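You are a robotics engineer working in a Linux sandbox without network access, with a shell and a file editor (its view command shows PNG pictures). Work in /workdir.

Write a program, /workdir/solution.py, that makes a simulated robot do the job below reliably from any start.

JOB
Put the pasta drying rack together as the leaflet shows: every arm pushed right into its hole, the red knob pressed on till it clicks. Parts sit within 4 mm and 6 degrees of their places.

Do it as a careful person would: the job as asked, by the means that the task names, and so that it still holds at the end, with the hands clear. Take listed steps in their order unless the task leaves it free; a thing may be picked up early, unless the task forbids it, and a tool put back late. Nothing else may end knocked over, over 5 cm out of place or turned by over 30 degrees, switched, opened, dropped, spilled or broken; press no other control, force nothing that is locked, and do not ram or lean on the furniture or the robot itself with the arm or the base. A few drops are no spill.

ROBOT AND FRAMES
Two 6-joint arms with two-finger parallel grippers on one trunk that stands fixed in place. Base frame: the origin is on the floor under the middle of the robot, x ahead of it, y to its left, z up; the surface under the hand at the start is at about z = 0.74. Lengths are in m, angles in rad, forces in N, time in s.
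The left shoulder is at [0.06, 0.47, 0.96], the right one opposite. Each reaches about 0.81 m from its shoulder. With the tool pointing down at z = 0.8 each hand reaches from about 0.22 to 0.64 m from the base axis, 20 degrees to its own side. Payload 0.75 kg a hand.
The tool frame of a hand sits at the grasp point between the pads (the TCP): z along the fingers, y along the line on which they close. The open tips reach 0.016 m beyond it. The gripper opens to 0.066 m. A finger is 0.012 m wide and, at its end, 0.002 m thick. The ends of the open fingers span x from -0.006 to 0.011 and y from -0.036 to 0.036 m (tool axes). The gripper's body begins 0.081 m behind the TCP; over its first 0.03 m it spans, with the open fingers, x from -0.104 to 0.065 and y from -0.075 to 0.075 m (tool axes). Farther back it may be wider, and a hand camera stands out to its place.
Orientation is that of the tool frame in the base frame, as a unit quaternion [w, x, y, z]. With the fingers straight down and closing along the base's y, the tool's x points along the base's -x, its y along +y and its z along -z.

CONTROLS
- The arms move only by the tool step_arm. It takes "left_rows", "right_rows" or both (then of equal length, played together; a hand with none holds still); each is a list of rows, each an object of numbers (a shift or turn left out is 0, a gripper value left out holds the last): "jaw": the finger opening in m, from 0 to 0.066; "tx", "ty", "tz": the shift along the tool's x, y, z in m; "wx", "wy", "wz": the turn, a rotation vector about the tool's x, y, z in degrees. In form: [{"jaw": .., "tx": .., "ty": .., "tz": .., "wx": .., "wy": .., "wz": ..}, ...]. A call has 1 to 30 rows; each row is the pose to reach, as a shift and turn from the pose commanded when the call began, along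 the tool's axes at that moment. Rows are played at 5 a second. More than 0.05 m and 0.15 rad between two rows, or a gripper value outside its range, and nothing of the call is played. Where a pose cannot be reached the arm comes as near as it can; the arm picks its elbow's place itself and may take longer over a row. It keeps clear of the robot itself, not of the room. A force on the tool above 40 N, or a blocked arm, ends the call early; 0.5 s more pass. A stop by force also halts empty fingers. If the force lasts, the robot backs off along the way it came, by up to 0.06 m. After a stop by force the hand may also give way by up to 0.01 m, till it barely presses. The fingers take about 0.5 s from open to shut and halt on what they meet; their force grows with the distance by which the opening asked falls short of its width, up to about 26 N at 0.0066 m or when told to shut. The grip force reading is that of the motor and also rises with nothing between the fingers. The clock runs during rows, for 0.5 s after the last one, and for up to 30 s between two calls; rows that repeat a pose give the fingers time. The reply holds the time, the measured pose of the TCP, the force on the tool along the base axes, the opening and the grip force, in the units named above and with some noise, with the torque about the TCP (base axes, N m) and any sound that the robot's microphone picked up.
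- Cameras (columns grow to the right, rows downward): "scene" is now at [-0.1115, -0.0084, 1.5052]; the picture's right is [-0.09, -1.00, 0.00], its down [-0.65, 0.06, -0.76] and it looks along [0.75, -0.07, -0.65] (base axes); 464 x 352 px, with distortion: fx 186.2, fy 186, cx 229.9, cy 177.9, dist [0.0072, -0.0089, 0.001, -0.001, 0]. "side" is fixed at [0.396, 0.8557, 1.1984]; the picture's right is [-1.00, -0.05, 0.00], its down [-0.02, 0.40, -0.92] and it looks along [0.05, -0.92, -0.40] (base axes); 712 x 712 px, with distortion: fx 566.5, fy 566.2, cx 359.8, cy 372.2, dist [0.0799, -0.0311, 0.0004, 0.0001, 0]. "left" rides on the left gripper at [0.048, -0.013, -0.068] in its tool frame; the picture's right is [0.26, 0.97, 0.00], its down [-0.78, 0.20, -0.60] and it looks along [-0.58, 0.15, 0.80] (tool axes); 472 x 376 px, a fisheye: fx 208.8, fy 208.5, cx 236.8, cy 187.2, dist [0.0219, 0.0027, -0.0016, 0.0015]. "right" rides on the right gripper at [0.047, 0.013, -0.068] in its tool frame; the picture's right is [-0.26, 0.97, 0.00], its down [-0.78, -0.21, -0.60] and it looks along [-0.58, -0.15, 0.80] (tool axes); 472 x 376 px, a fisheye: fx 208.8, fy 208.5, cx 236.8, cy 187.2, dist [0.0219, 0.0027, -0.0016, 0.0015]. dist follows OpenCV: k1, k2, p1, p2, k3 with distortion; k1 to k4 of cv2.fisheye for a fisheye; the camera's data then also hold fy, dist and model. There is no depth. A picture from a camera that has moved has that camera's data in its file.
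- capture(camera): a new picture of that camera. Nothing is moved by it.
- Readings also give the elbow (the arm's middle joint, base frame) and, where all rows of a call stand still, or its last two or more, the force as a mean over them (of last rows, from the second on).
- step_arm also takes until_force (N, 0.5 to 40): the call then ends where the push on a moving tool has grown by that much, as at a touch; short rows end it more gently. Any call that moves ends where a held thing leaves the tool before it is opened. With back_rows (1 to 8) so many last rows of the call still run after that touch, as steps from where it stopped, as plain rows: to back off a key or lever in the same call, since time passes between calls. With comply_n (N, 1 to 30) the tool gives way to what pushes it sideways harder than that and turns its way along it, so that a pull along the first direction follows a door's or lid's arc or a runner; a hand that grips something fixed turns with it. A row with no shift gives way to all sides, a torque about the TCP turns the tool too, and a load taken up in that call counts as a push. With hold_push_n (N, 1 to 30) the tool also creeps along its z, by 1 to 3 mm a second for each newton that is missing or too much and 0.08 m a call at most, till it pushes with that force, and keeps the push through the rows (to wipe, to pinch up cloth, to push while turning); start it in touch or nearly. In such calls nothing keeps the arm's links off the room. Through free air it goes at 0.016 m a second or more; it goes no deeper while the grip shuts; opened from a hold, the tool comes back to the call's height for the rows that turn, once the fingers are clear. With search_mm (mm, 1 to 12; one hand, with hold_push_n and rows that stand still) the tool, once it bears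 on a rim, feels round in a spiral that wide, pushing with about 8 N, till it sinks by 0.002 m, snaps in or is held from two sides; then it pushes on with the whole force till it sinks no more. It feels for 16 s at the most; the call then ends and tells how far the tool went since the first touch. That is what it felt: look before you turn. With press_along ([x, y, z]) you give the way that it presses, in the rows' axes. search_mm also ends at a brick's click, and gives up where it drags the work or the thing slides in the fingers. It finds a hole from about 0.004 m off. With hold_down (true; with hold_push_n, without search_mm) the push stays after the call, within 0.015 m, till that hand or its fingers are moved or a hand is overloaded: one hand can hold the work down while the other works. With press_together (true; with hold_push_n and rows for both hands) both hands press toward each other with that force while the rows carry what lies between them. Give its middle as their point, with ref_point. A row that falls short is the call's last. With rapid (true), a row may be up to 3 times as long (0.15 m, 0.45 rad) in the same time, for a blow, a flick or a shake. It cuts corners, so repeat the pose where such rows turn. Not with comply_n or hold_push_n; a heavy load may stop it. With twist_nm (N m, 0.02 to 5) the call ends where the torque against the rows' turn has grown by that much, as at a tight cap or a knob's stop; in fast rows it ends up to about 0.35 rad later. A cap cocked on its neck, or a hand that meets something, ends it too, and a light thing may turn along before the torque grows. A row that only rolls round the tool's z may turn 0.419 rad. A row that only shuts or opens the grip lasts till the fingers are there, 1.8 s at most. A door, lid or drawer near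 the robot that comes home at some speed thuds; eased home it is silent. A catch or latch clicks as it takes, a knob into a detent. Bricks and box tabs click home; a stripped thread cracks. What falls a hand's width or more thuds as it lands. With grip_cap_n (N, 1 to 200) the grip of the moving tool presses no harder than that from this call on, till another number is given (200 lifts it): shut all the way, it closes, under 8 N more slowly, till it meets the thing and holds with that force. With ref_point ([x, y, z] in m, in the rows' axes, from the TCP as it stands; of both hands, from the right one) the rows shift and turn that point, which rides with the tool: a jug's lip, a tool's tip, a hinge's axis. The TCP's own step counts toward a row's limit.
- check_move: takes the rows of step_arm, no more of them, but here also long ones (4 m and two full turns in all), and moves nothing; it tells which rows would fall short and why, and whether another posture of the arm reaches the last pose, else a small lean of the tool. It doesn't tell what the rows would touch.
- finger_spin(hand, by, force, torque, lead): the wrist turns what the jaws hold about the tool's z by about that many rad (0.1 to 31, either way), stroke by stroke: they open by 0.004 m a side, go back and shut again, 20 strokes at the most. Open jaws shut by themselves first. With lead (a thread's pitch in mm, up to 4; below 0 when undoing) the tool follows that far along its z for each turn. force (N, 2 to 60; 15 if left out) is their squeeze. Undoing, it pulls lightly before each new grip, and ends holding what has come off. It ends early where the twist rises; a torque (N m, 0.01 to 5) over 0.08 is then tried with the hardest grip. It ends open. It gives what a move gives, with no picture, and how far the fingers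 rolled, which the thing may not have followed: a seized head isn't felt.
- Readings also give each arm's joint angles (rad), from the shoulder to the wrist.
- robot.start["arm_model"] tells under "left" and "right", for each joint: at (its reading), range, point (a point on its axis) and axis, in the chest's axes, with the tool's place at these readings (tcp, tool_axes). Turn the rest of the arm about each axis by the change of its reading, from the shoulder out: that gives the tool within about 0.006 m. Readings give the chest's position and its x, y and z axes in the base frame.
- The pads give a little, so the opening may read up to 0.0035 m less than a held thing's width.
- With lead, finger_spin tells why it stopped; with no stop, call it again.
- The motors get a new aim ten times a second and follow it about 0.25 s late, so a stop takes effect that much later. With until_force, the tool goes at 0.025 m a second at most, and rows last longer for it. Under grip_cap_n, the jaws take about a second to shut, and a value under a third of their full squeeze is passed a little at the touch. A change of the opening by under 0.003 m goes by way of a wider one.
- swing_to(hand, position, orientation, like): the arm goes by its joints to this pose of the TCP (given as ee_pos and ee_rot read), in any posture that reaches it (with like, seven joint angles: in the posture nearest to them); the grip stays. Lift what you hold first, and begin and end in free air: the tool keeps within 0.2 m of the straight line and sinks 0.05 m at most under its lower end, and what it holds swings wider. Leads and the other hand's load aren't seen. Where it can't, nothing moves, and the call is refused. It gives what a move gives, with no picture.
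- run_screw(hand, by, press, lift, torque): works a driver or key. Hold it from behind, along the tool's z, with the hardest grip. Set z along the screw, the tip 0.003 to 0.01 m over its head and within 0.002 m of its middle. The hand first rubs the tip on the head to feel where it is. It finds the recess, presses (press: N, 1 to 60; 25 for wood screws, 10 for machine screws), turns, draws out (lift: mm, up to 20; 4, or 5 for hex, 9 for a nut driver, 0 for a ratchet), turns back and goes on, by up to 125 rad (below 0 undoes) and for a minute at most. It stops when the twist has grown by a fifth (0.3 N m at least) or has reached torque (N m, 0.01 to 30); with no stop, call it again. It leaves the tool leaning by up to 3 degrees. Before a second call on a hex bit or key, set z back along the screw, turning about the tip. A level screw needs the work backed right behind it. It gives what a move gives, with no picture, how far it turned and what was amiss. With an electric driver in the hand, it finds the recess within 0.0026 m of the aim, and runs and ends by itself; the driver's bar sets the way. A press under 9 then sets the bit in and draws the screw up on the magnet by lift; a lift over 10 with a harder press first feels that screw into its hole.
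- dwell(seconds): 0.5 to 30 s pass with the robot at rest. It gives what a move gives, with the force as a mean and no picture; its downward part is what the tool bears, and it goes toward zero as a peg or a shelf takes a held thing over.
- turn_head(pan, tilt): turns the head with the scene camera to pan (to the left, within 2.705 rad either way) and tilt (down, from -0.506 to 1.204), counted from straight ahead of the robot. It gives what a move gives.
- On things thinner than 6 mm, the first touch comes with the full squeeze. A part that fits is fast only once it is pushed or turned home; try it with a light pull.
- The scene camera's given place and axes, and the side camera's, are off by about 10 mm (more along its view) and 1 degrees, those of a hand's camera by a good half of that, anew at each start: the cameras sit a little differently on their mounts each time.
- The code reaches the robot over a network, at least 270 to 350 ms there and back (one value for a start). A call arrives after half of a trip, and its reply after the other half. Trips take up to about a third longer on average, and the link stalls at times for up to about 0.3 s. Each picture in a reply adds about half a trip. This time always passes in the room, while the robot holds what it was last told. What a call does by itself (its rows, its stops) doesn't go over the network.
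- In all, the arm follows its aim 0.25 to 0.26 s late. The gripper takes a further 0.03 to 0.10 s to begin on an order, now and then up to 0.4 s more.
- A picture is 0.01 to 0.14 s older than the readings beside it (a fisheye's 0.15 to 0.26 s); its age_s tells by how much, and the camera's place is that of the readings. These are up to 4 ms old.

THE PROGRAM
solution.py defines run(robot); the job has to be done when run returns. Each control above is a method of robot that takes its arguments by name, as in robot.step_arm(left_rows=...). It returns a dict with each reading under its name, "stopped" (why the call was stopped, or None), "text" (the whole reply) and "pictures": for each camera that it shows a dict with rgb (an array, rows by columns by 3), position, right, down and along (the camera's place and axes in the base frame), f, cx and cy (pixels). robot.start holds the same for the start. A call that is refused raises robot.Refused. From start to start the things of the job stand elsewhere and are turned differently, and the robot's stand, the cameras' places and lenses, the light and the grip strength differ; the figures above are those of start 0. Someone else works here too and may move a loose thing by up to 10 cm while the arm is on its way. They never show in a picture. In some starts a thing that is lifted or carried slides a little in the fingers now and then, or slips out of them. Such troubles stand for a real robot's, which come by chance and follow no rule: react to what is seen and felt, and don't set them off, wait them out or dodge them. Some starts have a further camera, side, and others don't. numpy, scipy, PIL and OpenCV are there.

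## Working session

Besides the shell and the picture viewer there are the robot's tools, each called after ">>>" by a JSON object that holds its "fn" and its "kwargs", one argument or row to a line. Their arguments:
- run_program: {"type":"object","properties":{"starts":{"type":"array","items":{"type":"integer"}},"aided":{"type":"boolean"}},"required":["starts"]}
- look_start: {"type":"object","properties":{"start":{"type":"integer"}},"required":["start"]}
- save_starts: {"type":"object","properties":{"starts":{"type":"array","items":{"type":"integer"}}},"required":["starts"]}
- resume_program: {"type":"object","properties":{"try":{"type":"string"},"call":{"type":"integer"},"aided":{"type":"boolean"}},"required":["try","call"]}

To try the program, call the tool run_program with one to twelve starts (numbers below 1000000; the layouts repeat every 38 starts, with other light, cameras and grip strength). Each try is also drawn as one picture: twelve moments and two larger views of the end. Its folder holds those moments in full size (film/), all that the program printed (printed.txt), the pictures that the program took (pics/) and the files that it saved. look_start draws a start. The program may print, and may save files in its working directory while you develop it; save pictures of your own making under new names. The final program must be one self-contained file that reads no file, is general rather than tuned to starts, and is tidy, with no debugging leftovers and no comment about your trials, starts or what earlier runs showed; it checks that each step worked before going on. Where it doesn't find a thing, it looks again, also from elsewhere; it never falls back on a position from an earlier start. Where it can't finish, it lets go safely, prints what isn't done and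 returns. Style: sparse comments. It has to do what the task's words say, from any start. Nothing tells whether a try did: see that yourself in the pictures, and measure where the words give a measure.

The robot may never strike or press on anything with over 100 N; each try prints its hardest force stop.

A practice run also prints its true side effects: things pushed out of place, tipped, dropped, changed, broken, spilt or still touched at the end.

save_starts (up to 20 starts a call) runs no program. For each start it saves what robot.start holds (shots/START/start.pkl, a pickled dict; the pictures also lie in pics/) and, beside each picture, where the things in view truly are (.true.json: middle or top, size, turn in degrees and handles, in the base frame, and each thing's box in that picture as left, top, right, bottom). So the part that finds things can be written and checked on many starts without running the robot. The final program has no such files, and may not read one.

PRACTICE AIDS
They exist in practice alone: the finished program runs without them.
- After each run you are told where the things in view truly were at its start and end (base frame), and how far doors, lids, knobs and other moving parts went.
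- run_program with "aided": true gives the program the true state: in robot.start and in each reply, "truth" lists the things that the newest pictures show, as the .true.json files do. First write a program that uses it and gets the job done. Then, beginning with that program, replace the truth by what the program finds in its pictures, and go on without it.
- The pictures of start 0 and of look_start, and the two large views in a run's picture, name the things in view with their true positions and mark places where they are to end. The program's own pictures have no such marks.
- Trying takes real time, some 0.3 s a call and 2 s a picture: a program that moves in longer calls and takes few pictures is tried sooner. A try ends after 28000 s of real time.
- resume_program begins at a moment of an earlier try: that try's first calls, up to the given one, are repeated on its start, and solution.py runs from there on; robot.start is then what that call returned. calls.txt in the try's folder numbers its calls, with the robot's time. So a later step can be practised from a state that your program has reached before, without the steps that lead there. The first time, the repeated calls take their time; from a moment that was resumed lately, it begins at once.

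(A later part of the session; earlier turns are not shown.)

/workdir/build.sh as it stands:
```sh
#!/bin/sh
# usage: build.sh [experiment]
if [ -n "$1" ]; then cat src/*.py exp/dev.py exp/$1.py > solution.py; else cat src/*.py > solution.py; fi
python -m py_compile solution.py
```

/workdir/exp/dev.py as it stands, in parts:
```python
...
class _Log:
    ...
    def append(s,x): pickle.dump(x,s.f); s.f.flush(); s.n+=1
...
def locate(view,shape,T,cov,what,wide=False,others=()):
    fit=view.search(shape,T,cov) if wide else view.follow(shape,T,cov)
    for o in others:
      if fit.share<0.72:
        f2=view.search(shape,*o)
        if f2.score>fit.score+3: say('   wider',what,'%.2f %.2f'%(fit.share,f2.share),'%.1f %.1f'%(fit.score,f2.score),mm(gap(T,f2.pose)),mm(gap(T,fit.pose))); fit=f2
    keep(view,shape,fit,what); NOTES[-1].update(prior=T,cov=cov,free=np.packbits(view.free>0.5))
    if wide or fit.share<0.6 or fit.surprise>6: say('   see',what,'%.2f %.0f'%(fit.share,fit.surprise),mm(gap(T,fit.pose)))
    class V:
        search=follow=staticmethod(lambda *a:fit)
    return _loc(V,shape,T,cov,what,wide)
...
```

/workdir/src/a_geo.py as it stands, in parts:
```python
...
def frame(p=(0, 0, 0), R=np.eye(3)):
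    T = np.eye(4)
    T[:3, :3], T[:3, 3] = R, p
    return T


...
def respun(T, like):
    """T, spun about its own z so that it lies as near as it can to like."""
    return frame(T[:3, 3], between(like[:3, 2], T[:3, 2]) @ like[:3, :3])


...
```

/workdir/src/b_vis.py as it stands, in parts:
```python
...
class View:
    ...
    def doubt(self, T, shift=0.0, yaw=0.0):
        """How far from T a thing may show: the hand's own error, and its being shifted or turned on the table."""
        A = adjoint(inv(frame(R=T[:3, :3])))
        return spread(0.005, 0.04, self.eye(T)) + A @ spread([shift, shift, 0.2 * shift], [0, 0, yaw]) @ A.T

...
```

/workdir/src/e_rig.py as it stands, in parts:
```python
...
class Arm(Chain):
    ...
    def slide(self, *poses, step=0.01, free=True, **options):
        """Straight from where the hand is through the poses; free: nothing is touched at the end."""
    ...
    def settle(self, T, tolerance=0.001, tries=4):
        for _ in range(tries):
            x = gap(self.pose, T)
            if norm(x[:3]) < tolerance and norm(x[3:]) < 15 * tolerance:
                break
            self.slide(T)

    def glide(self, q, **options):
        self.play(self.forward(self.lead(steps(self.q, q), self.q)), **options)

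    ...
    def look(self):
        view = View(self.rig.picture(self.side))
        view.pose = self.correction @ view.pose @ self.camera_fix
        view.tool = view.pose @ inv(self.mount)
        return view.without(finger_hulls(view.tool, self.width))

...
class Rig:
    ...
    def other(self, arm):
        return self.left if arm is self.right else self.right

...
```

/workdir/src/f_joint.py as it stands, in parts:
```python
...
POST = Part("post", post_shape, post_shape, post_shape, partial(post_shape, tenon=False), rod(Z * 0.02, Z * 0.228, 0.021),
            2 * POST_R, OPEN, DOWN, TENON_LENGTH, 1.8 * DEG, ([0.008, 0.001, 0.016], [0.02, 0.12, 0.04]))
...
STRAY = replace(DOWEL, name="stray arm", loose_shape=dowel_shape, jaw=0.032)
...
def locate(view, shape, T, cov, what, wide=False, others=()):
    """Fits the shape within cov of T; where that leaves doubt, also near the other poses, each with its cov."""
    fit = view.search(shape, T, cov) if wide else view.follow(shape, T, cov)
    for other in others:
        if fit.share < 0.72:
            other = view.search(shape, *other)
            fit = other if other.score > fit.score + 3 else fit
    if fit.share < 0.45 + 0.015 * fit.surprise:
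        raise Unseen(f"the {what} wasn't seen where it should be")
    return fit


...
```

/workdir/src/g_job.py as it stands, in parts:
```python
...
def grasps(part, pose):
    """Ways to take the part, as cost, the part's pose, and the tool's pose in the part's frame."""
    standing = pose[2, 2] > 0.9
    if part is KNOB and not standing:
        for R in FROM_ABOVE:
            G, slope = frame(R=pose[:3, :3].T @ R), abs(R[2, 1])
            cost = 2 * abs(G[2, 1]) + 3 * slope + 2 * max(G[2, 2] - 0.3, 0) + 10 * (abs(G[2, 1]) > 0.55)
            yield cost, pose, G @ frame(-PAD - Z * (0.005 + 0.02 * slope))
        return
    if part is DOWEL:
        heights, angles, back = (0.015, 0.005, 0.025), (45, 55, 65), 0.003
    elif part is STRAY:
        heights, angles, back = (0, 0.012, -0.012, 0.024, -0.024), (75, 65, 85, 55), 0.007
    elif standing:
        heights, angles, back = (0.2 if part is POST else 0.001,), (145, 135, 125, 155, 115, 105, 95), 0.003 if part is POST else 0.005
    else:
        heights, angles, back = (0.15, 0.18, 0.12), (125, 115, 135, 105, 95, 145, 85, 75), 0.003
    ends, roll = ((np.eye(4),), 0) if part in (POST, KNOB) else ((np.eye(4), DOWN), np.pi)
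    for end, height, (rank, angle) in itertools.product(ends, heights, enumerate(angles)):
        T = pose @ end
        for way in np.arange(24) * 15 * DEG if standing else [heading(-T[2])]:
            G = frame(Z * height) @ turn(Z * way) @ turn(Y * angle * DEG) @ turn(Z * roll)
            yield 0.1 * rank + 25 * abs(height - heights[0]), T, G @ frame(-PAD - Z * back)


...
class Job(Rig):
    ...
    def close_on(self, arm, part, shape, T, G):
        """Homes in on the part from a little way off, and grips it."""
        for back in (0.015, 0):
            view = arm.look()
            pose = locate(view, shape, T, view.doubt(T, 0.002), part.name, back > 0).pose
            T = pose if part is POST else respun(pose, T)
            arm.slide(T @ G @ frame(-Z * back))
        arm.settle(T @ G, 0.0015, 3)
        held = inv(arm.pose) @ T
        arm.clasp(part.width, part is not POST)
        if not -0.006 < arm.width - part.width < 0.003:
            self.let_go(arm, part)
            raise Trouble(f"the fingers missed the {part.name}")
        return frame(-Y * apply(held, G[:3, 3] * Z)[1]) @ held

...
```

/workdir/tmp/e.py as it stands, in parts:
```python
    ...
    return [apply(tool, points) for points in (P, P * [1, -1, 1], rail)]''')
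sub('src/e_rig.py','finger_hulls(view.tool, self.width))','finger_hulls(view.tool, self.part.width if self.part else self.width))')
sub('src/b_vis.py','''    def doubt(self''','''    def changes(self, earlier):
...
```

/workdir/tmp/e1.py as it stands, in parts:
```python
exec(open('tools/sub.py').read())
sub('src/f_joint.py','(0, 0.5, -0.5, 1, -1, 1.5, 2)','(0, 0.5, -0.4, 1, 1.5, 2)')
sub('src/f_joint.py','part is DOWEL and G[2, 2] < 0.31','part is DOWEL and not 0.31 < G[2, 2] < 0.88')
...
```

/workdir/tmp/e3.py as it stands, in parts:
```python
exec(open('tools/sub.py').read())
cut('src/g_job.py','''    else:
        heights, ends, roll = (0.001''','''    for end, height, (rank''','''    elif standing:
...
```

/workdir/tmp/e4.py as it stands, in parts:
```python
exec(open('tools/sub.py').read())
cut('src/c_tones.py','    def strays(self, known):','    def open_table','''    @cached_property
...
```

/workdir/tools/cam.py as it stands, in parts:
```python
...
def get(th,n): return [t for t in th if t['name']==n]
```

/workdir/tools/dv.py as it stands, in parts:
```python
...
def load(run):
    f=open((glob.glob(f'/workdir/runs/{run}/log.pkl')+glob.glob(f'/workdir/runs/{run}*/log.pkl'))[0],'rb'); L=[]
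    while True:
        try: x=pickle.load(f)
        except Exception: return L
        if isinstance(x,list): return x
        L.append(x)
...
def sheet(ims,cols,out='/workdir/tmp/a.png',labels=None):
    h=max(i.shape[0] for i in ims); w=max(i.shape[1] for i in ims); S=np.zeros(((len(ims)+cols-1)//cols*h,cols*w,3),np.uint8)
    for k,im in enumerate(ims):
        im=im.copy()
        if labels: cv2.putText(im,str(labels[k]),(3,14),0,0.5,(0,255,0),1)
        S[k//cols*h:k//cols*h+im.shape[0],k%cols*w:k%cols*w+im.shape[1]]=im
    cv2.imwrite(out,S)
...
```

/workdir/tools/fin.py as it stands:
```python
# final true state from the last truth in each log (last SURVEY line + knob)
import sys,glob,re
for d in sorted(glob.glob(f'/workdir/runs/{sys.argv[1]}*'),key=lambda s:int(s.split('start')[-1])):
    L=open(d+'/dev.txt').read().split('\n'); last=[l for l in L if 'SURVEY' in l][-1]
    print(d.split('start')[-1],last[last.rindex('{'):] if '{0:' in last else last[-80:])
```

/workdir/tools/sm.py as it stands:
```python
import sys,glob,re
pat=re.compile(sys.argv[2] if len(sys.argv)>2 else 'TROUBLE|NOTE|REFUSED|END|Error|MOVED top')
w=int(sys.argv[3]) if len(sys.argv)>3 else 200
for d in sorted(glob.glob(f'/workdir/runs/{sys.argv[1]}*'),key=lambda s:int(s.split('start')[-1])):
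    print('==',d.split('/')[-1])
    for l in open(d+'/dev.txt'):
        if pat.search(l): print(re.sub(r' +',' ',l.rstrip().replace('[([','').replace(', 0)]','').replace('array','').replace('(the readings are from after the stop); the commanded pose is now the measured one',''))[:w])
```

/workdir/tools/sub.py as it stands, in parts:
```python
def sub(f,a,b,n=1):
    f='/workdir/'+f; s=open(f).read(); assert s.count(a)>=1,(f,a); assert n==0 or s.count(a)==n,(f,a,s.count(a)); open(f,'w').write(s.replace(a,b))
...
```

```bash
cd /workdir && python - <<'E'
exec(open('tools/sub.py').read())
sub('src/f_joint.py','fit = other if other.score > fit.score + 3 else fit','fit = other if other.score > fit.score + 3 and other.share > fit.share + 0.16 else fit')
sub('exp/dev.py','if f2.score>fit.score+3: say','if f2.score>fit.score+3 and f2.share>fit.share+.16: say')
sub('src/g_job.py','''        for back in (0.015, 0):
            view = arm.look()
            pose = locate(view, shape, T, view.doubt(T, 0.002), part.name, back > 0).pose
            T = pose if part is POST else respun(pose, T)
            arm.slide(T @ G @ frame(-Z * back))
        arm.settle(T @ G, 0.0015, 3)
''','''        for far in (True, False):
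            view = arm.look()
            pose = locate(view, shape, T, view.doubt(T, 0.002), part.name, far).pose
            T = pose if part is POST else respun(pose, T)
            if far:
                arm.slide(T @ G @ frame(-Z * (0.022 if part is STRAY else 0.015)))
        if part is STRAY:
            arm.touch(T @ G)
        else:
            arm.slide(T @ G)
            arm.settle(T @ G, 0.0015, 3)
''')
sub('src/g_job.py','(75, 65, 85, 55), 0.007','(75, 65, 85, 55), 0.003')
sub('src/e_rig.py','''    def glide(self''','''    def touch(self, T):
        """Goes toward T as far as the fingertips can."""
        with suppress(Trouble):
            self.slide(T, step=0.004, free=False, until_force=12)

    def glide(self''')
E
grep -n "room < -0.012" src/g_job.py; ./build.sh chaos; cat exp/full.py exp/knob.py exp/short.py
```

```text
259:                cost += 60 * max(0.004 - room, 0) + 100 * (room < -0.012)
# post only, then lay the knob down in a random stance, then set it; the click is ignored on some starts
import zlib
def main(r):
    j=Job(r); rng=np.random.default_rng(zlib.crc32(r.start['pictures']['scene']['rgb'].tobytes()))
    for s in list(j.agenda().values())[:4]: j.attempt(s)
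    j.survey()
    if tr('top knob')[0][2]<10:
        tilt=rng.choice([70,103,103,140]); way=rng.uniform(0,360); say('LAY',tilt,way)
        def berths(arm):
            place=np.r_[arm.origin[:2,3],TABLE+.018]
            room=j.scene.open_table(); cost=norm((FIELD-place)[...,:2],axis=2)+6*(0.05-room).clip(0)+3*(norm((FIELD-arm.shoulder)[...,:2],axis=2)-rng.uniform(.5,.62)).clip(0)
            place=FIELD.reshape(-1,3)[cost.argmin()]+Z*(TABLE+.02)
            poses=[frame(place,R)@frame(-arm.held[:3,3]) for R in FROM_ABOVE+[aim(*a) for a in lattice(range(0,360,15),(35,),(0,180))*DEG]]
            axes=np.array([(T@arm.held)[:3,2] for T in poses]); want=aim(way*DEG,(tilt-90)*DEG)[:,2]
            return poses,6*np.abs(axes[:,2]-want[2])-3*axes@want
        def lay():
            j.survey(); arm=j.holder() or j.fetch_any(KNOB,j.crowns()); j.berths=berths; j.put_back(arm); del j.berths
        j.attempt(lay)
    if rng.random()<0.4:
        say('DEAF'); call=j.call
        def deaf(name,**k):
            o=call(name,**k); j.snaps=0; return o
        j.call=deaf
    j.attempt(j.set_knob); j.attempt(j.stand_clear); j.overview(); say('FINAL',tr('top knob'),tr('rack post'))
def main(r):
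    j=Job(r)
    for s in list(j.agenda().values())[:6]: j.attempt(s)
```

```bash
cd /workdir && ./build.sh full && rm -rf tmp/src_055 && cp -r src tmp/src_055 && du -sh runs && df -h /workdir | tail -1
```

```text
16G	runs
/dev/vda        252G   19G   63G  23% /
```

>>> {"fn": "run_program", "kwargs": {
  "starts": [253,255,256,257,258,259,260,261,262,263,264,265],
  "aided": true
}}

```text
start 253: the program ran to its end; ended at 1110 s after 748 calls; force stops 0; side effects: none; picture: runs/055_start253/film.png
truly, at the start (base frame, m): rack foot middle [0.589, 0.064, 0.753], turned -166.0 degrees; rack post middle [0.309, 0.078, 0.862], turned 120.0 degrees; drying arm middle [0.358, 0.276, 0.77], turned -88.0 degrees; drying arm middle [0.338, -0.298, 0.77], turned -96.0 degrees; drying arm middle [0.406, 0.278, 0.77], turned -88.0 degrees; drying arm middle [0.386, -0.303, 0.77], turned -96.0 degrees; drying arm middle [0.454, 0.279, 0.77], turned -88.0 degrees; drying arm middle [0.434, -0.307, 0.77], turned -96.0 degrees; drying arm middle [0.502, 0.281, 0.77], turned -88.0 degrees; drying arm middle [0.481, -0.312, 0.77], turned -96.0 degrees; top knob middle [0.707, -0.278, 0.758], turned -84.0 degrees; drying board middle [0.484, 0.28, 0.756], turned -88.0 degrees; drying board middle [0.461, -0.31, 0.754], turned -96.0 degrees
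truly, at the end (base frame, m): rack foot middle [0.454, -0.002, 0.753], turned -120.0 degrees; rack post middle [0.454, -0.002, 0.867], turned -120.0 degrees; drying arm middle [0.389, -0.017, 0.931], turned -167.0 degrees; drying arm middle [0.421, -0.06, 0.848], turned 61.0 degrees; drying arm middle [0.472, -0.066, 0.898], turned -74.0 degrees; drying arm middle [0.396, 0.031, 0.881], turned -29.0 degrees; drying arm middle [0.518, 0.013, 0.865], turned 13.0 degrees; drying arm middle [0.485, 0.056, 0.914], turned -119.0 degrees; drying arm middle [0.438, 0.063, 0.964], turned -77.0 degrees; drying arm middle [0.511, -0.035, 0.947], turned 150.0 degrees; top knob middle [0.454, -0.002, 1.0], turned 130.0 degrees; drying board middle [0.465, -0.31, 0.754], turned -96.0 degrees; drying board middle [0.484, 0.28, 0.756], turned -88.0 degrees
The rack is put together.

start 255: the program ran to its end; ended at 1047 s after 728 calls; force stops 0; side effects: none; picture: runs/055_start255/film.png
truly, at the start (base frame, m): rack foot middle [0.479, 0.056, 0.753], turned -96.0 degrees; rack post middle [0.661, 0.163, 0.862], turned 86.0 degrees; drying arm middle [0.312, 0.261, 0.77], turned -82.0 degrees; drying arm middle [0.327, -0.294, 0.77], turned -97.0 degrees; drying arm middle [0.36, 0.267, 0.77], turned -82.0 degrees; drying arm middle [0.374, -0.3, 0.77], turned -97.0 degrees; drying arm middle [0.407, 0.273, 0.77], turned -82.0 degrees; drying arm middle [0.422, -0.306, 0.77], turned -97.0 degrees; drying arm middle [0.455, 0.28, 0.77], turned -82.0 degrees; drying arm middle [0.469, -0.312, 0.77], turned -97.0 degrees; top knob middle [0.595, -0.385, 0.773], turned 179.0 degrees; drying board middle [0.437, 0.277, 0.756], turned -82.0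 degrees; drying board middle [0.449, -0.31, 0.754], turned -97.0 degrees
truly, at the end (base frame, m): rack foot middle [0.455, -0.001, 0.753], turned -165.0 degrees; rack post middle [0.455, -0.001, 0.867], turned 15.0 degrees; drying arm middle [0.519, 0.015, 0.848], turned 14.0 degrees; drying arm middle [0.398, 0.033, 0.865], turned -30.0 degrees; drying arm middle [0.44, 0.064, 0.947], turned 103.0 degrees; drying arm middle [0.487, 0.058, 0.898], turned -118.0 degrees; drying arm middle [0.391, -0.018, 0.914], turned -165.0 degrees; drying arm middle [0.512, -0.034, 0.931], turned 150.0 degrees; drying arm middle [0.474, -0.066, 0.881], turned -74.0 degrees; drying arm middle [0.421, -0.057, 0.964], turned 59.0 degrees; top knob middle [0.455, -0.001, 1.0], turned 106.0 degrees; drying board middle [0.45, -0.31, 0.754], turned -97.0 degrees; drying board middle [0.438, 0.276, 0.756], turned -82.0 degrees
The rack is put together.

start 256: the program ran to its end; ended at 1207 s after 861 calls; force stops 0; side effects: none; picture: runs/055_start256/film.png
truly, at the start (base frame, m): rack foot middle [0.53, -0.04, 0.753], turned 92.0 degrees; rack post middle [0.456, 0.124, 0.862], turned -46.0 degrees; drying arm middle [0.281, 0.271, 0.77], turned -89.0 degrees; drying arm middle [0.301, -0.32, 0.77], turned -90.0 degrees; drying arm middle [0.329, 0.272, 0.77], turned -89.0 degrees; drying arm middle [0.349, -0.32, 0.77], turned -90.0 degrees; drying arm middle [0.377, 0.272, 0.77], turned -89.0 degrees; drying arm middle [0.397, -0.32, 0.77], turned -90.0 degrees; drying arm middle [0.425, 0.273, 0.77], turned -89.0 degrees; drying arm middle [0.445, -0.32, 0.77], turned -90.0 degrees; top knob middle [0.555, -0.375, 0.773], turned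 158.0 degrees; drying board middle [0.407, 0.273, 0.756], turned -89.0 degrees; drying board middle [0.425, -0.32, 0.754], turned -90.0 degrees
truly, at the end (base frame, m): rack foot middle [0.474, -0.033, 0.753], turned 57.0 degrees; rack post middle [0.474, -0.033, 0.867], turned -122.0 degrees; drying arm middle [0.486, -0.098, 0.898], turned -79.0 degrees; drying arm middle [0.44, -0.09, 0.848], turned 59.0 degrees; drying arm middle [0.409, -0.047, 0.931], turned -168.0 degrees; drying arm middle [0.417, 0.001, 0.881], turned -31.0 degrees; drying arm middle [0.461, 0.032, 0.964], turned 101.0 degrees; drying arm middle [0.511, 0.025, 0.914], turned -123.0 degrees; drying arm middle [0.539, -0.02, 0.865], turned 11.0 degrees; drying arm middle [0.53, -0.068, 0.947], turned 148.0 degrees; top knob middle [0.474, -0.033, 1.0], turned 108.0 degrees; drying board middle [0.427, -0.32, 0.754], turned -90.0 degrees; drying board middle [0.406, 0.273, 0.756], turned -89.0 degrees
The rack is put together.

start 257: the program ran to its end; ended at 1018 s after 755 calls; force stops 0; side effects: none; picture: runs/055_start257/film.png
truly, at the start (base frame, m): rack foot middle [0.399, -0.035, 0.753], turned 67.0 degrees; rack post middle [0.273, 0.133, 0.862], turned -136.0 degrees; drying arm middle [0.308, 0.274, 0.77], turned -89.0 degrees; drying arm middle [0.301, -0.32, 0.77], turned -90.0 degrees; drying arm middle [0.356, 0.275, 0.77], turned -89.0 degrees; drying arm middle [0.349, -0.32, 0.77], turned -90.0 degrees; drying arm middle [0.404, 0.276, 0.77], turned -89.0 degrees; drying arm middle [0.397, -0.32, 0.77], turned -90.0 degrees; drying arm middle [0.452, 0.277, 0.77], turned -89.0 degrees; drying arm middle [0.445, -0.32, 0.77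], turned -90.0 degrees; top knob middle [0.554, -0.26, 0.773], turned -56.0 degrees; drying board middle [0.434, 0.277, 0.756], turned -89.0 degrees; drying board middle [0.425, -0.32, 0.754], turned -90.0 degrees
truly, at the end (base frame, m): rack foot middle [0.46, 0.001, 0.753], turned 60.0 degrees; rack post middle [0.46, 0.001, 0.867], turned -119.0 degrees; drying arm middle [0.524, 0.018, 0.865], turned 14.0 degrees; drying arm middle [0.429, -0.057, 0.848], turned 61.0 degrees; drying arm middle [0.396, -0.018, 0.931], turned -163.0 degrees; drying arm middle [0.402, 0.033, 0.881], turned -28.0 degrees; drying arm middle [0.444, 0.065, 0.964], turned 104.0 degrees; drying arm middle [0.493, 0.059, 0.914], turned -120.0 degrees; drying arm middle [0.478, -0.063, 0.898], turned -75.0 degrees; drying arm middle [0.518, -0.031, 0.947], turned 151.0 degrees; top knob middle [0.46, 0.001, 1.0], turned 48.0 degrees; drying board middle [0.427, -0.32, 0.754], turned -90.0 degrees; drying board middle [0.433, 0.277, 0.756], turned -89.0 degrees
The rack is put together.

start 258: the program ran to its end; ended at 977 s after 721 calls; force stops 0; side effects: none; picture: runs/055_start258/film.png
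truly, at the start (base frame, m): rack foot middle [0.433, 0.023, 0.753], turned -39.0 degrees; rack post middle [0.514, 0.197, 0.862], turned 94.0 degrees; drying arm middle [0.349, 0.33, 0.77], turned -90.0 degrees; drying arm middle [0.375, -0.248, 0.77], turned -97.0 degrees; drying arm middle [0.397, 0.33, 0.77], turned -90.0 degrees; drying arm middle [0.423, -0.253, 0.77], turned -97.0 degrees; drying arm middle [0.445, 0.33, 0.77], turned -90.0 degrees; drying arm middle [0.471, -0.259, 0.77], turned -97.0 degrees; drying arm middle [0.493, 0.33, 0.77], turned -90.0 degrees; drying arm middle [0.518, -0.264, 0.77], turned -97.0 degrees; top knob middle [0.623, -0.289, 0.773], turned 30.0 degrees; drying board middle [0.475, 0.33, 0.756], turned -90.0 degrees; drying board middle [0.499, -0.262, 0.754], turned -97.0 degrees
truly, at the end (base frame, m): rack foot middle [0.472, -0.004, 0.753], turned -168.0 degrees; rack post middle [0.472, -0.004, 0.867], turned 12.0 degrees; drying arm middle [0.408, -0.017, 0.914], turned -169.0 degrees; drying arm middle [0.416, 0.031, 0.865], turned -32.0 degrees; drying arm middle [0.461, 0.061, 0.947], turned 100.0 degrees; drying arm middle [0.507, 0.052, 0.898], turned -121.0 degrees; drying arm middle [0.538, 0.008, 0.848], turned 11.0 degrees; drying arm middle [0.435, -0.059, 0.964], turned -125.0 degrees; drying arm middle [0.484, -0.07, 0.881], turned -80.0 degrees; drying arm middle [0.528, -0.041, 0.931], turned -34.0 degrees; top knob middle [0.472, -0.004, 1.0], turned 12.0 degrees; drying board middle [0.473, 0.331, 0.756], turned -90.0 degrees
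The rack is put together.

start 259: the program ran to its end; ended at 1036 s after 754 calls; force stops 0; side effects: none; picture: runs/055_start259/film.png
truly, at the start (base frame, m): rack foot middle [0.359, 0.084, 0.753], turned 66.0 degrees; rack post middle [0.541, 0.228, 0.862], turned 101.0 degrees; drying arm middle [0.297, 0.365, 0.77], turned -86.0 degrees; drying arm middle [0.277, -0.209, 0.77], turned -93.0 degrees; drying arm middle [0.345, 0.368, 0.77], turned -86.0 degrees; drying arm middle [0.325, -0.212, 0.77], turned -93.0 degrees; drying arm middle [0.392, 0.371, 0.77], turned -86.0 degrees; drying arm middle [0.373, -0.215, 0.77], turned -93.0 degrees; drying arm middle [0.44, 0.374, 0.77], turned -86.0 degrees; drying arm middle [0.421, -0.217, 0.77], turned -93.0 degrees; top knob middle [0.545, -0.197, 0.773], turned -114.0 degrees; drying board middle [0.401, -0.216, 0.754], turned -93.0 degrees; drying board middle [0.422, 0.373, 0.756], turned -86.0 degrees
truly, at the end (base frame, m): rack foot middle [0.476, 0.008, 0.753], turned 10.0 degrees; rack post middle [0.476, 0.008, 0.867], turned 10.0 degrees; drying arm middle [0.541, 0.018, 0.848], turned 8.0 degrees; drying arm middle [0.421, 0.045, 0.865], turned -34.0 degrees; drying arm middle [0.486, -0.058, 0.881], turned -81.0 degrees; drying arm middle [0.437, -0.046, 0.964], turned 54.0 degrees; drying arm middle [0.411, -0.006, 0.914], turned -168.0 degrees; drying arm middle [0.512, 0.063, 0.898], turned 57.0 degrees; drying arm middle [0.465, 0.073, 0.947], turned 99.0 degrees; drying arm middle [0.529, -0.032, 0.931], turned 143.0 degrees; top knob middle [0.476, 0.008, 1.0], turned -150.0 degrees; drying board middle [0.42, 0.374, 0.756], turned -86.0 degrees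; drying board middle [0.402, -0.216, 0.754], turned -93.0 degrees
The rack is put together.

start 260: the program ran to its end; ended at 999 s after 724 calls; force stops 0; side effects: none; picture: runs/055_start260/film.png
truly, at the start (base frame, m): rack foot middle [0.411, -0.027, 0.753], turned 94.0 degrees; rack post middle [0.446, 0.202, 0.862], turned 54.0 degrees; drying arm middle [0.299, 0.33, 0.77], turned -90.0 degrees; drying arm middle [0.301, -0.27, 0.77], turned -90.0 degrees; drying arm middle [0.347, 0.33, 0.77], turned -90.0 degrees; drying arm middle [0.349, -0.27, 0.77], turned -90.0 degrees; drying arm middle [0.395, 0.33, 0.77], turned -90.0 degrees; drying arm middle [0.397, -0.27, 0.77], turned -90.0 degrees; drying arm middle [0.443, 0.33, 0.77], turned -90.0 degrees; drying arm middle [0.445, -0.27, 0.77], turned -90.0 degrees; top knob middle [0.554, -0.338, 0.773], turned 177.0 degrees; drying board middle [0.425, 0.33, 0.756], turned -90.0 degrees; drying board middle [0.425, -0.27, 0.754], turned -90.0 degrees
truly, at the end (base frame, m): rack foot middle [0.462, 0.008, 0.753], turned 14.0 degrees; rack post middle [0.462, 0.008, 0.867], turned 14.0 degrees; drying arm middle [0.526, 0.024, 0.848], turned 14.0 degrees; drying arm middle [0.405, 0.041, 0.865], turned -30.0 degrees; drying arm middle [0.478, -0.056, 0.881], turned -76.0 degrees; drying arm middle [0.494, 0.066, 0.898], turned -119.0 degrees; drying arm middle [0.397, -0.006, 0.914], turned -168.0 degrees; drying arm middle [0.518, -0.027, 0.931], turned 148.0 degrees; drying arm middle [0.444, 0.072, 0.947], turned 106.0 degrees; drying arm middle [0.427, -0.048, 0.964], turned 58.0 degrees; top knob middle [0.462, 0.008, 1.0], turned 133.0 degrees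; drying board middle [0.425, 0.33, 0.756], turned -90.0 degrees; drying board middle [0.426, -0.27, 0.754], turned -90.0 degrees
The rack is put together.

start 261: the program ran to its end; ended at 1307 s after 963 calls; force stops 0; side effects: none; picture: runs/055_start261/film.png
truly, at the start (base frame, m): rack foot middle [0.534, -0.106, 0.753], turned -36.0 degrees; rack post middle [0.645, 0.06, 0.862], turned -87.0 degrees; drying arm middle [0.324, 0.2, 0.77], turned -83.0 degrees; drying arm middle [0.341, -0.362, 0.77], turned -90.0 degrees; drying arm middle [0.372, 0.205, 0.77], turned -83.0 degrees; drying arm middle [0.389, -0.361, 0.77], turned -90.0 degrees; drying arm middle [0.419, 0.211, 0.77], turned -83.0 degrees; drying arm middle [0.437, -0.361, 0.77], turned -90.0 degrees; drying arm middle [0.467, 0.217, 0.77], turned -83.0 degrees; drying arm middle [0.485, -0.361, 0.77], turned -90.0 degrees; top knob middle [0.614, -0.296, 0.773], turned -18.0 degrees; drying board middle [0.449, 0.215, 0.756], turned -83.0 degrees; drying board middle [0.465, -0.361, 0.754], turned -90.0 degrees
truly, at the end (base frame, m): rack foot middle [0.476, -0.025, 0.753], turned -31.0 degrees; rack post middle [0.476, -0.025, 0.867], turned -121.0 degrees; drying arm middle [0.545, -0.01, 0.864], turned 12.0 degrees; drying arm middle [0.444, -0.083, 0.848], turned 61.0 degrees; drying arm middle [0.411, -0.04, 0.931], turned 13.0 degrees; drying arm middle [0.419, 0.009, 0.881], turned -30.0 degrees; drying arm middle [0.462, 0.04, 0.964], turned 102.0 degrees; drying arm middle [0.534, -0.059, 0.947], turned 149.0 degrees; drying arm middle [0.491, -0.09, 0.898], turned 103.0 degrees; drying arm middle [0.511, 0.032, 0.914], turned -121.0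 degrees; top knob middle [0.476, -0.025, 1.0], turned 54.0 degrees; drying board middle [0.479, -0.356, 0.754], turned -90.0 degrees
The rack is put together.

start 262: the program ran to its end; ended at 1282 s after 910 calls; force stops 0; side effects: none; picture: runs/055_start262/film.png
truly, at the start (base frame, m): rack foot middle [0.547, 0.029, 0.753], turned 177.0 degrees; rack post middle [0.325, 0.338, 0.862], turned 131.0 degrees; drying arm middle [0.399, 0.28, 0.77], turned -90.0 degrees; drying arm middle [0.397, -0.26, 0.77], turned -111.0 degrees; drying arm middle [0.447, 0.28, 0.77], turned -90.0 degrees; drying arm middle [0.442, -0.277, 0.77], turned -111.0 degrees; drying arm middle [0.495, 0.28, 0.77], turned -90.0 degrees; drying arm middle [0.487, -0.294, 0.77], turned -111.0 degrees; drying arm middle [0.543, 0.28, 0.77], turned -90.0 degrees; drying arm middle [0.531, -0.311, 0.77], turned -111.0 degrees; top knob middle [0.597, -0.406, 0.773], turned 172.0 degrees; drying board middle [0.525, 0.28, 0.756], turned -90.0 degrees
truly, at the end (base frame, m): rack foot middle [0.463, -0.004, 0.753], turned 146.0 degrees; rack post middle [0.463, -0.004, 0.867], turned -124.0 degrees; drying arm middle [0.528, 0.007, 0.865], turned 10.0 degrees; drying arm middle [0.428, -0.061, 0.848], turned 58.0 degrees; drying arm middle [0.475, -0.07, 0.898], turned -80.0 degrees; drying arm middle [0.407, 0.031, 0.881], turned -32.0 degrees; drying arm middle [0.452, 0.061, 0.964], turned -80.0 degrees; drying arm middle [0.498, 0.052, 0.914], turned -122.0 degrees; drying arm middle [0.398, -0.016, 0.931], turned 10.0 degrees; drying arm middle [0.518, -0.041, 0.947], turned -34.0 degrees; top knob middle [0.463, -0.004, 1.0], turned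 -87.0 degrees; drying board middle [0.514, -0.305, 0.754], turned -111.0 degrees
The rack is put together.

start 263: the program ran to its end; ended at 1033 s after 714 calls; force stops 0; side effects: none; picture: runs/055_start263/film.png
truly, at the start (base frame, m): rack foot middle [0.468, -0.082, 0.753], turned -112.0 degrees; rack post middle [0.285, 0.245, 0.862], turned -53.0 degrees; drying arm middle [0.362, 0.21, 0.77], turned -86.0 degrees; drying arm middle [0.376, -0.353, 0.77], turned -92.0 degrees; drying arm middle [0.41, 0.213, 0.77], turned -86.0 degrees; drying arm middle [0.424, -0.355, 0.77], turned -92.0 degrees; drying arm middle [0.458, 0.216, 0.77], turned -86.0 degrees; drying arm middle [0.472, -0.357, 0.77], turned -92.0 degrees; drying arm middle [0.506, 0.219, 0.77], turned -86.0 degrees; drying arm middle [0.52, -0.359, 0.77], turned -92.0 degrees; top knob middle [0.675, -0.311, 0.761], turned 167.0 degrees; drying board middle [0.488, 0.218, 0.756], turned -86.0 degrees; drying board middle [0.5, -0.358, 0.754], turned -92.0 degrees
truly, at the end (base frame, m): rack foot middle [0.472, -0.014, 0.753], turned -119.0 degrees; rack post middle [0.472, -0.014, 0.867], turned -118.0 degrees; drying arm middle [0.535, 0.007, 0.865], turned 18.0 degrees; drying arm middle [0.442, -0.073, 0.848], turned 63.0 degrees; drying arm middle [0.455, 0.05, 0.964], turned 105.0 degrees; drying arm middle [0.413, 0.016, 0.881], turned -27.0 degrees; drying arm middle [0.492, -0.077, 0.898], turned -73.0 degrees; drying arm middle [0.505, 0.045, 0.914], turned -119.0 degrees; drying arm middle [0.408, -0.031, 0.931], turned 15.0 degrees; drying arm middle [0.532, -0.043, 0.947], turned -26.0 degrees; top knob middle [0.472, -0.014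, 1.0], turned -126.0 degrees; drying board middle [0.5, -0.358, 0.754], turned -92.0 degrees
The rack is put together.

start 264: the program ran to its end; ended at 971 s after 697 calls; force stops 0; side effects: none; picture: runs/055_start264/film.png
truly, at the start (base frame, m): rack foot middle [0.463, 0.039, 0.753], turned 64.0 degrees; rack post middle [0.514, 0.187, 0.862], turned -2.0 degrees; drying arm middle [0.299, 0.38, 0.77], turned -90.0 degrees; drying arm middle [0.333, -0.183, 0.77], turned -96.0 degrees; drying arm middle [0.347, 0.38, 0.77], turned -90.0 degrees; drying arm middle [0.381, -0.189, 0.77], turned -96.0 degrees; drying arm middle [0.395, 0.38, 0.77], turned -90.0 degrees; drying arm middle [0.429, -0.194, 0.77], turned -96.0 degrees; drying arm middle [0.443, 0.38, 0.77], turned -90.0 degrees; drying arm middle [0.476, -0.199, 0.77], turned -96.0 degrees; top knob middle [0.603, -0.257, 0.773], turned 158.0 degrees; drying board middle [0.425, 0.38, 0.756], turned -90.0 degrees; drying board middle [0.457, -0.197, 0.754], turned -96.0 degrees
truly, at the end (base frame, m): rack foot middle [0.451, 0.037, 0.753], turned 44.0 degrees; rack post middle [0.451, 0.037, 0.867], turned -136.0 degrees; drying arm middle [0.518, 0.034, 0.865], turned -2.0 degrees; drying arm middle [0.403, -0.008, 0.848], turned 43.0 degrees; drying arm middle [0.45, -0.03, 0.898], turned -91.0 degrees; drying arm middle [0.406, 0.085, 0.881], turned -47.0 degrees; drying arm middle [0.453, 0.103, 0.964], turned 89.0 degrees; drying arm middle [0.498, -0.01, 0.947], turned -45.0 degrees; drying arm middle [0.385, 0.038, 0.931], turned 179.0 degrees; drying arm middle [0.499, 0.084, 0.914], turned 45.0 degrees; top knob middle [0.451, 0.037, 1.0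], turned -128.0 degrees; drying board middle [0.422, 0.38, 0.756], turned -90.0 degrees
The rack is put together.

start 265: the program ran to its end; ended at 1172 s after 847 calls; force stops 4, the hardest at 40 N; side effects: none; picture: runs/055_start265/film.png
truly, at the start (base frame, m): rack foot middle [0.556, -0.019, 0.753], turned 146.0 degrees; rack post middle [0.771, 0.147, 0.862], turned -28.0 degrees; drying arm middle [0.448, 0.297, 0.77], turned -78.0 degrees; drying arm middle [0.465, -0.255, 0.77], turned -94.0 degrees; drying arm middle [0.495, 0.307, 0.77], turned -78.0 degrees; drying arm middle [0.513, -0.258, 0.77], turned -94.0 degrees; drying arm middle [0.542, 0.317, 0.77], turned -78.0 degrees; drying arm middle [0.561, -0.262, 0.77], turned -94.0 degrees; drying arm middle [0.589, 0.327, 0.77], turned -78.0 degrees; drying arm middle [0.609, -0.265, 0.77], turned -94.0 degrees; top knob middle [0.717, -0.209, 0.773], turned 139.0 degrees; drying board middle [0.571, 0.323, 0.756], turned -78.0 degrees; drying board middle [0.589, -0.264, 0.754], turned -94.0 degrees
truly, at the end (base frame, m): rack foot middle [0.469, -0.008, 0.753], turned 64.0 degrees; rack post middle [0.469, -0.008, 0.867], turned -116.0 degrees; drying arm middle [0.532, 0.012, 0.865], turned 18.0 degrees; drying arm middle [0.442, -0.069, 0.848], turned 66.0 degrees; drying arm middle [0.49, -0.071, 0.898], turned -71.0 degrees; drying arm middle [0.408, 0.019, 0.881], turned 156.0 degrees; drying arm middle [0.406, -0.029, 0.931], turned 18.0 degrees; drying arm middle [0.497, 0.052, 0.914], turned 65.0 degrees; drying arm middle [0.449, 0.055, 0.964], turned -72.0 degrees; drying arm middle [0.529, -0.035, 0.947], turned -24.0 degrees; top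 knob middle [0.469, -0.008, 1.0], turned 172.0 degrees
The rack is put together.
```

```bash
cd /workdir; python tools/fin.py 055; python tools/sm.py 055 'TROUBLE|NOTE(?!.*snap)|REFUSED|Error|MOVED top|PUT BACK|wider|STRAYS' 210
```

```text
253 {0: 28.3, 1: 29.3, 2: 28.3, 3: 28.5, 4: 29.2, 5: 28.3, 6: 29.1, 7: 28.1}
255 {0: 29.0, 1: 28.6, 2: 27.3, 3: 28.8, 4: 29.0, 5: 29.1, 6: 28.3, 7: 28.6}
256 {0: 28.1, 1: 28.7, 2: 28.6, 3: 28.9, 4: 26.2, 5: 28.5, 6: 29.0, 7: 28.7}
257 {0: 28.8, 1: 28.1, 2: 28.3, 3: 28.8, 4: 28.6, 5: 28.5, 6: 28.3, 7: 28.3}
258 {0: 27.9, 1: 29.0, 2: 27.9, 3: 29.0, 4: 28.7, 5: 28.1, 6: 29.1, 7: 28.7}
259 {0: 29.4, 1: 28.7, 2: 28.2, 3: 29.3, 4: 28.5, 5: 28.6, 6: 29.1, 7: 28.4}
260 {0: 29.0, 1: 29.1, 2: 29.0, 3: 28.8, 4: 28.5, 5: 29.0, 6: 28.5, 7: 29.0}
261 {0: 28.8, 1: 24.4, 2: 28.6, 3: 28.3, 4: 28.1, 5: 29.5, 6: 27.8, 7: 28.5}
262 {0: 28.1, 1: 29.1, 2: 29.0, 3: 27.9, 4: 29.0, 5: 28.9, 6: 28.7, 7: 29.1}
263 {0: 28.8, 1: 28.6, 2: 29.2, 3: 28.9, 4: 28.3, 5: 28.8, 6: 28.8, 7: 28.8}
264 {0: 29.2, 1: 27.9, 2: 29.2, 3: 28.0, 4: 27.8, 5: 29.0, 6: 28.5, 7: 29.0}
265 {0: 27.9, 1: 29.2, 2: 28.3, 3: 28.6, 4: 29.7, 5: 28.6, 6: 28.8, 7: 28.9}
== 055_start253
 53 STRAYS [] [('post', [0.292, -0.105, 0.76], -51.0)]
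 481 NOTE step_arm ['stopped in row 2 (right hand): the held thing left the tool; the commanded pose is now the measured one']
== 055_start255
 280 NOTE step_arm ['stopped in row 6 (left hand): the held thing left the tool; the commanded pose is now the measured one']
 404 wider held arm 0.67 0.85 11.1 18.1 [-7.6 -0.2 -1.6 0.2 -3.4 -0. ] [-0.5 -1.3 -5.6 0.7 -0.5 -0. ]
 538 wider held arm 0.61 0.79 11.0 14.4 [-5.2 2.9 29.7 -1.8 65.2 0.4] [-1.2 -0.2 4.1 0.1 -1.5 -0. ]
 538 TROUBLE Stuck('the arm sits badly in the fingers') [('set_dowel', 1847), ('insert_dowel', 1798)]
 553 PUT BACK
 556 STRAYS [] [(' arm', [0.451, 0.307, 0.768], 94.0)]
 680 MOVED top knob [ 0.595 -0.385 0.773] [ 0.554 -0.359 0.77 ] 103
== 055_start256
 207 wider held arm 0.63 0.87 5.2 17.4 [ 13.7 -0.5 2.2 -0.2 -21.1 -0. ] [ 1.2 1.7 4.3 2.8 -4.1 0. ]
 207 TROUBLE Stuck('the arm sits badly in the fingers') [('set_dowel', 1847), ('insert_dowel', 1798)]
 217 PUT BACK
 318 TROUBLE Stuck('the arm sits badly in the fingers') [('set_dowel', 1847), ('insert_dowel', 1798)]
 327 PUT BACK
 775 NOTE step_arm ['stopped in row 8 (left hand): the held thing left the tool; the commanded pose is now the measured one']
 780 TROUBLE Trouble("arm 8 wouldn't go right in") [('set_dowel', 1848), ('seat_dowel', 1838)]
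== 055_start257
== 055_start258
== 055_start259
 612 wider held arm 0.58 0.95 6.4 19.3 [ 10.9 0.1 1.8 -0.8 -27.6 0. ] [ 2.2 0.6 22.9 -1.2 -1.7 0. ]
 612 TROUBLE Stuck('the arm sits badly in the fingers') [('set_dowel', 1847), ('insert_dowel', 1798)]
 622 PUT BACK
== 055_start260
 372 NOTE step_arm ['stopped in row 2 (right hand): the held thing left the tool; the commanded pose is now the measured one']
== 055_start261
 418 TROUBLE Trouble("arm 4 wouldn't go right in") [('set_dowel', 1848), ('seat_dowel', 1838)]
 461 TROUBLE Trouble("arm 4 wouldn't go right in") [('set_dowel', 1848), ('seat_dowel', 1838)]
 780 wider held arm 0.71 0.93 15.2 25.0 [ 0.6 -0. -0.8 -0.1 -3.9 -0. ] [-0.4 0.1 0.3 0.1 -2.1 0. ]
 845 MOVED top knob [ 0.616 -0.296 0.773] [ 0.575 -0.302 0.774] 178
 846 TROUBLE Unseen("the knob wasn't seen where it should be") [('set_knob', 1872), ('press_knob', 1854), ('fetch_any', 1575), ('fetch', 1561), ('g', 1983), ('close_on', 1526), ('locate', 2002), ('locate', 1053
 869 TROUBLE Stuck("the knob can't be brought to its hole like this") [('set_knob', 1872), ('press_knob', 1855), ('bring', 1634)]
 880 PUT BACK
 883 MOVED top knob [ 0.575 -0.297 0.825] [ 0.495 -0.519 0.758] 103
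 899 TROUBLE Stuck("the knob can't be brought to its hole like this") [('set_knob', 1872), ('press_knob', 1855), ('bring', 1634)]
 909 PUT BACK
 912 MOVED top knob [ 0.494 -0.519 0.809] [ 0.484 -0.588 0.755] 70
== 055_start262
 797 TROUBLE Trouble("the arm wouldn't go in") [('set_dowel', 1847), ('insert_dowel', 1803), ('enter', 1218)]
 882 TROUBLE Trouble('the knob stands proud') [('set_knob', 1877)]
 892 TROUBLE Trouble('the knob stands proud') [('set_knob', 1877)]
 900 TROUBLE Trouble('the knob stands proud') [('set_knob', 1877)]
== 055_start263
 621 TROUBLE Unseen("the arm wasn't seen where it should be") [('set_dowel', 1847), ('insert_dowel', 1803), ('enter', 1212), ('measure', 1147), ('locate', 2002), ('locate', 1053)]
== 055_start264
== 055_start265
 70 NOTE step_arm ['stopped in row 3 (left hand): the force on the tool passed its limit at 40 N ']
 71 TROUBLE Trouble('the left arm was stopped: stopped in row 3 (left hand): the force on the tool passed its limit at 40 N ') [('set_post', 1708), ('bring', 1643), ('travel', 941), ('sweep', 929), ('glide', 89
 73 NOTE step_arm ['stopped in row 3 (left hand): the force on the tool passed its limit at 40 N ']
 74 TROUBLE Trouble('the left arm was stopped: stopped in row 3 (left hand): the force on the tool passed its limit at 40 N ') [('set_post', 1706), ('g', 1983), ('g', 1983), ('survey', 1397), ('park', 1325), ('
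 75 NOTE step_arm ['stopped in row 3 (left hand): the force on the tool passed its limit at 40 N ']
 149 wider held arm 0.66 0.85 8.9 16.7 [-7.3 0.1 -0.9 0.1 -3. 0. ] [-4.8 -0. 6.4 -0.3 3.4 0. ]
 809 NOTE swing_to ['stopped (right hand): the force on the tool passed its limit at 40 N ']
 810 TROUBLE Trouble('the right arm was stopped on its way') [('set_knob', 1872), ('press_knob', 1855), ('bring', 1643), ('travel', 941), ('sweep', 932)]
```

```bash
cd /workdir && sed -n '1,/^  6[0-9] /p' runs/055_start253/dev.txt | cut -c1-170 | tail -22; python - <<'E'
exec(open('/workdir/tools/dv.py').read())
L=load('055_start253'); ims=[];lab=[]
for i in range(9,56):
    n,k,o=L[i]
    if n=='capture':
        p=[(t['centre'],t['tilt']) for t in o['truth'] if t['name']=='rack post']
        print(i,k['camera'],p)
        if i>36: ims.append(list(o['pictures'].values())[0]['rgb'][...,::-1]); lab.append(i)
    elif 'left_ee_pos' in o and i>34: print(i,n,o['left_ee_pos'],o['right_ee_pos'],o.get('heard'))
sheet(ims,3,labels=lab)
E
```

```text
  29    see foot 0.89 0 [-4.2 -5.6  2.3 -1.   1.   0.1]
  29     foot [0.5963 0.0617] 16 [([0.589, 0.064, 0.753], -166.0, 0)]
  31    see foot 0.84 1 [-4.5 -4.   4.  -2.5  1.  -0.5]
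  31     foot [0.5941 0.0658] 16 [([0.589, 0.064, 0.753], -166.0, 0)]
  34    see foot 0.87 1 [-6.1 -9.4 -1.5 -3.2  0.1 -0.1]
  34     foot [0.5881 0.0667] 15 [([0.589, 0.064, 0.753], -166.0, 0)]
  36    see foot 0.84 1 [  0.7 -12.7   1.4  -2.2   0.4   0.4]
  36     foot [0.5915 0.0631] 16 [([0.589, 0.064, 0.753], -166.0, 0)]
  38   misfit max 1.9 rms 0.54
  38   errors [array([-0.4, -0.1, -0. , -0.6,  0.9, -2.1]), array([ 0. , -0.1, -0. , -1.1, -0.3, -3.6])] [-0.0155 -0.0158  0.    ]
  38 STEP draw_foot ()
  39 SURVEY t=54 real=54 foot [0.592 0.064] [([0.589, 0.064, 0.753], -166.0, 0)] {'post': 2, 'arm': 8, 'knob': 1, 'stray arm': 0} {}
  39   place [0.46 0.  ] [0.592 0.064]
  42    see foot 0.78 1 [-0.3  2.4 -0.1 -0.4 -0.4  5.8]
  42     foot [0.5904 0.067 ] 15 [([0.589, 0.064, 0.753], -166.0, 0)]
  50 STEP set_post ()
  53 MOVED rack foot [0.589 0.064 0.753] [0.47  0.005 0.753] 0
  53 MOVED rack post [0.309 0.078 0.862] [ 0.292 -0.105  0.76 ] 90
  53 SURVEY t=83 real=76 foot [0.472 0.008] [([0.47, 0.005, 0.753], -166.0, 0)] {'post': 1, 'arm': 8, 'knob': 1, 'stray arm': 0} {}
  53   STRAYS [] [('post', [0.292, -0.105, 0.76], -51.0)]
  56    see post 0.72 1 [  4.8  -0.7 -14.8   1.6   0.9  -0. ]
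  60    see post 0.84 0 [ 2.9  3.3  0.9  0.7 -0.1 -0.1]
9 right [([0.309, 0.078, 0.862], 0)]
11 scene [([0.309, 0.078, 0.862], 0)]
14 right [([0.309, 0.078, 0.862], 0)]
16 right [([0.309, 0.078, 0.862], 0)]
18 right [([0.309, 0.078, 0.862], 0)]
20 right [([0.309, 0.078, 0.862], 0)]
22 right [([0.309, 0.078, 0.862], 0)]
27 left [([0.309, 0.078, 0.862], 0)]
29 left [([0.309, 0.078, 0.862], 0)]
31 left [([0.309, 0.078, 0.862], 0)]
34 left [([0.309, 0.078, 0.862], 0)]
35 swing_to [0.4862, 0.1033, 0.9356] [0.3294, -0.4409, 1.1278] None
36 left [([0.309, 0.078, 0.862], 0)]
37 swing_to [0.4548, 0.2955, 1.0827] [0.3293, -0.441, 1.1278] None
38 swing_to [0.3308, 0.4398, 1.13] [0.3292, -0.441, 1.1277] None
39 scene [([0.309, 0.078, 0.862], 0)]
40 swing_to [0.5296, 0.2658, 1.074] [0.3291, -0.4411, 1.1277] None
41 swing_to [0.5841, 0.0565, 0.8327] [0.329, -0.4412, 1.1277] None
42 left [([0.309, 0.078, 0.862], 0)]
43 step_arm [0.5857, 0.0557, 0.8334] [0.3289, -0.4412, 1.1276] None
44 step_arm [0.5864, 0.0619, 0.7943] [0.3289, -0.4412, 1.1276] None
45 step_arm [0.5877, 0.0611, 0.7926] [0.3289, -0.4412, 1.1276] None
46 step_arm [0.5861, 0.0618, 0.7751] [0.3286, -0.4414, 1.1277] None
47 step_arm [0.4623, 0.0035, 0.7826] [0.3285, -0.4414, 1.1278] None
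48 step_arm [0.4585, 0.0008, 0.7826] [0.3285, -0.4414, 1.1278] None
49 step_arm [0.4589, 0.0012, 0.832] [0.3285, -0.4415, 1.1278] None
50 step_arm [0.4592, -0.0, 0.8345] [0.3285, -0.4415, 1.1278] None
51 swing_to [0.481, 0.2414, 1.0538] [0.3285, -0.4414, 1.1278] None
52 swing_to [0.333, 0.435, 1.1308] [0.3284, -0.4415, 1.1278] None
53 scene [([0.292, -0.105, 0.76], 90)]
54 swing_to [0.3318, 0.4357, 1.1299] [0.4202, -0.2444, 1.0844] None
55 swing_to [0.3316, 0.4358, 1.1296] [0.3415, -0.0534, 0.9064] None
```

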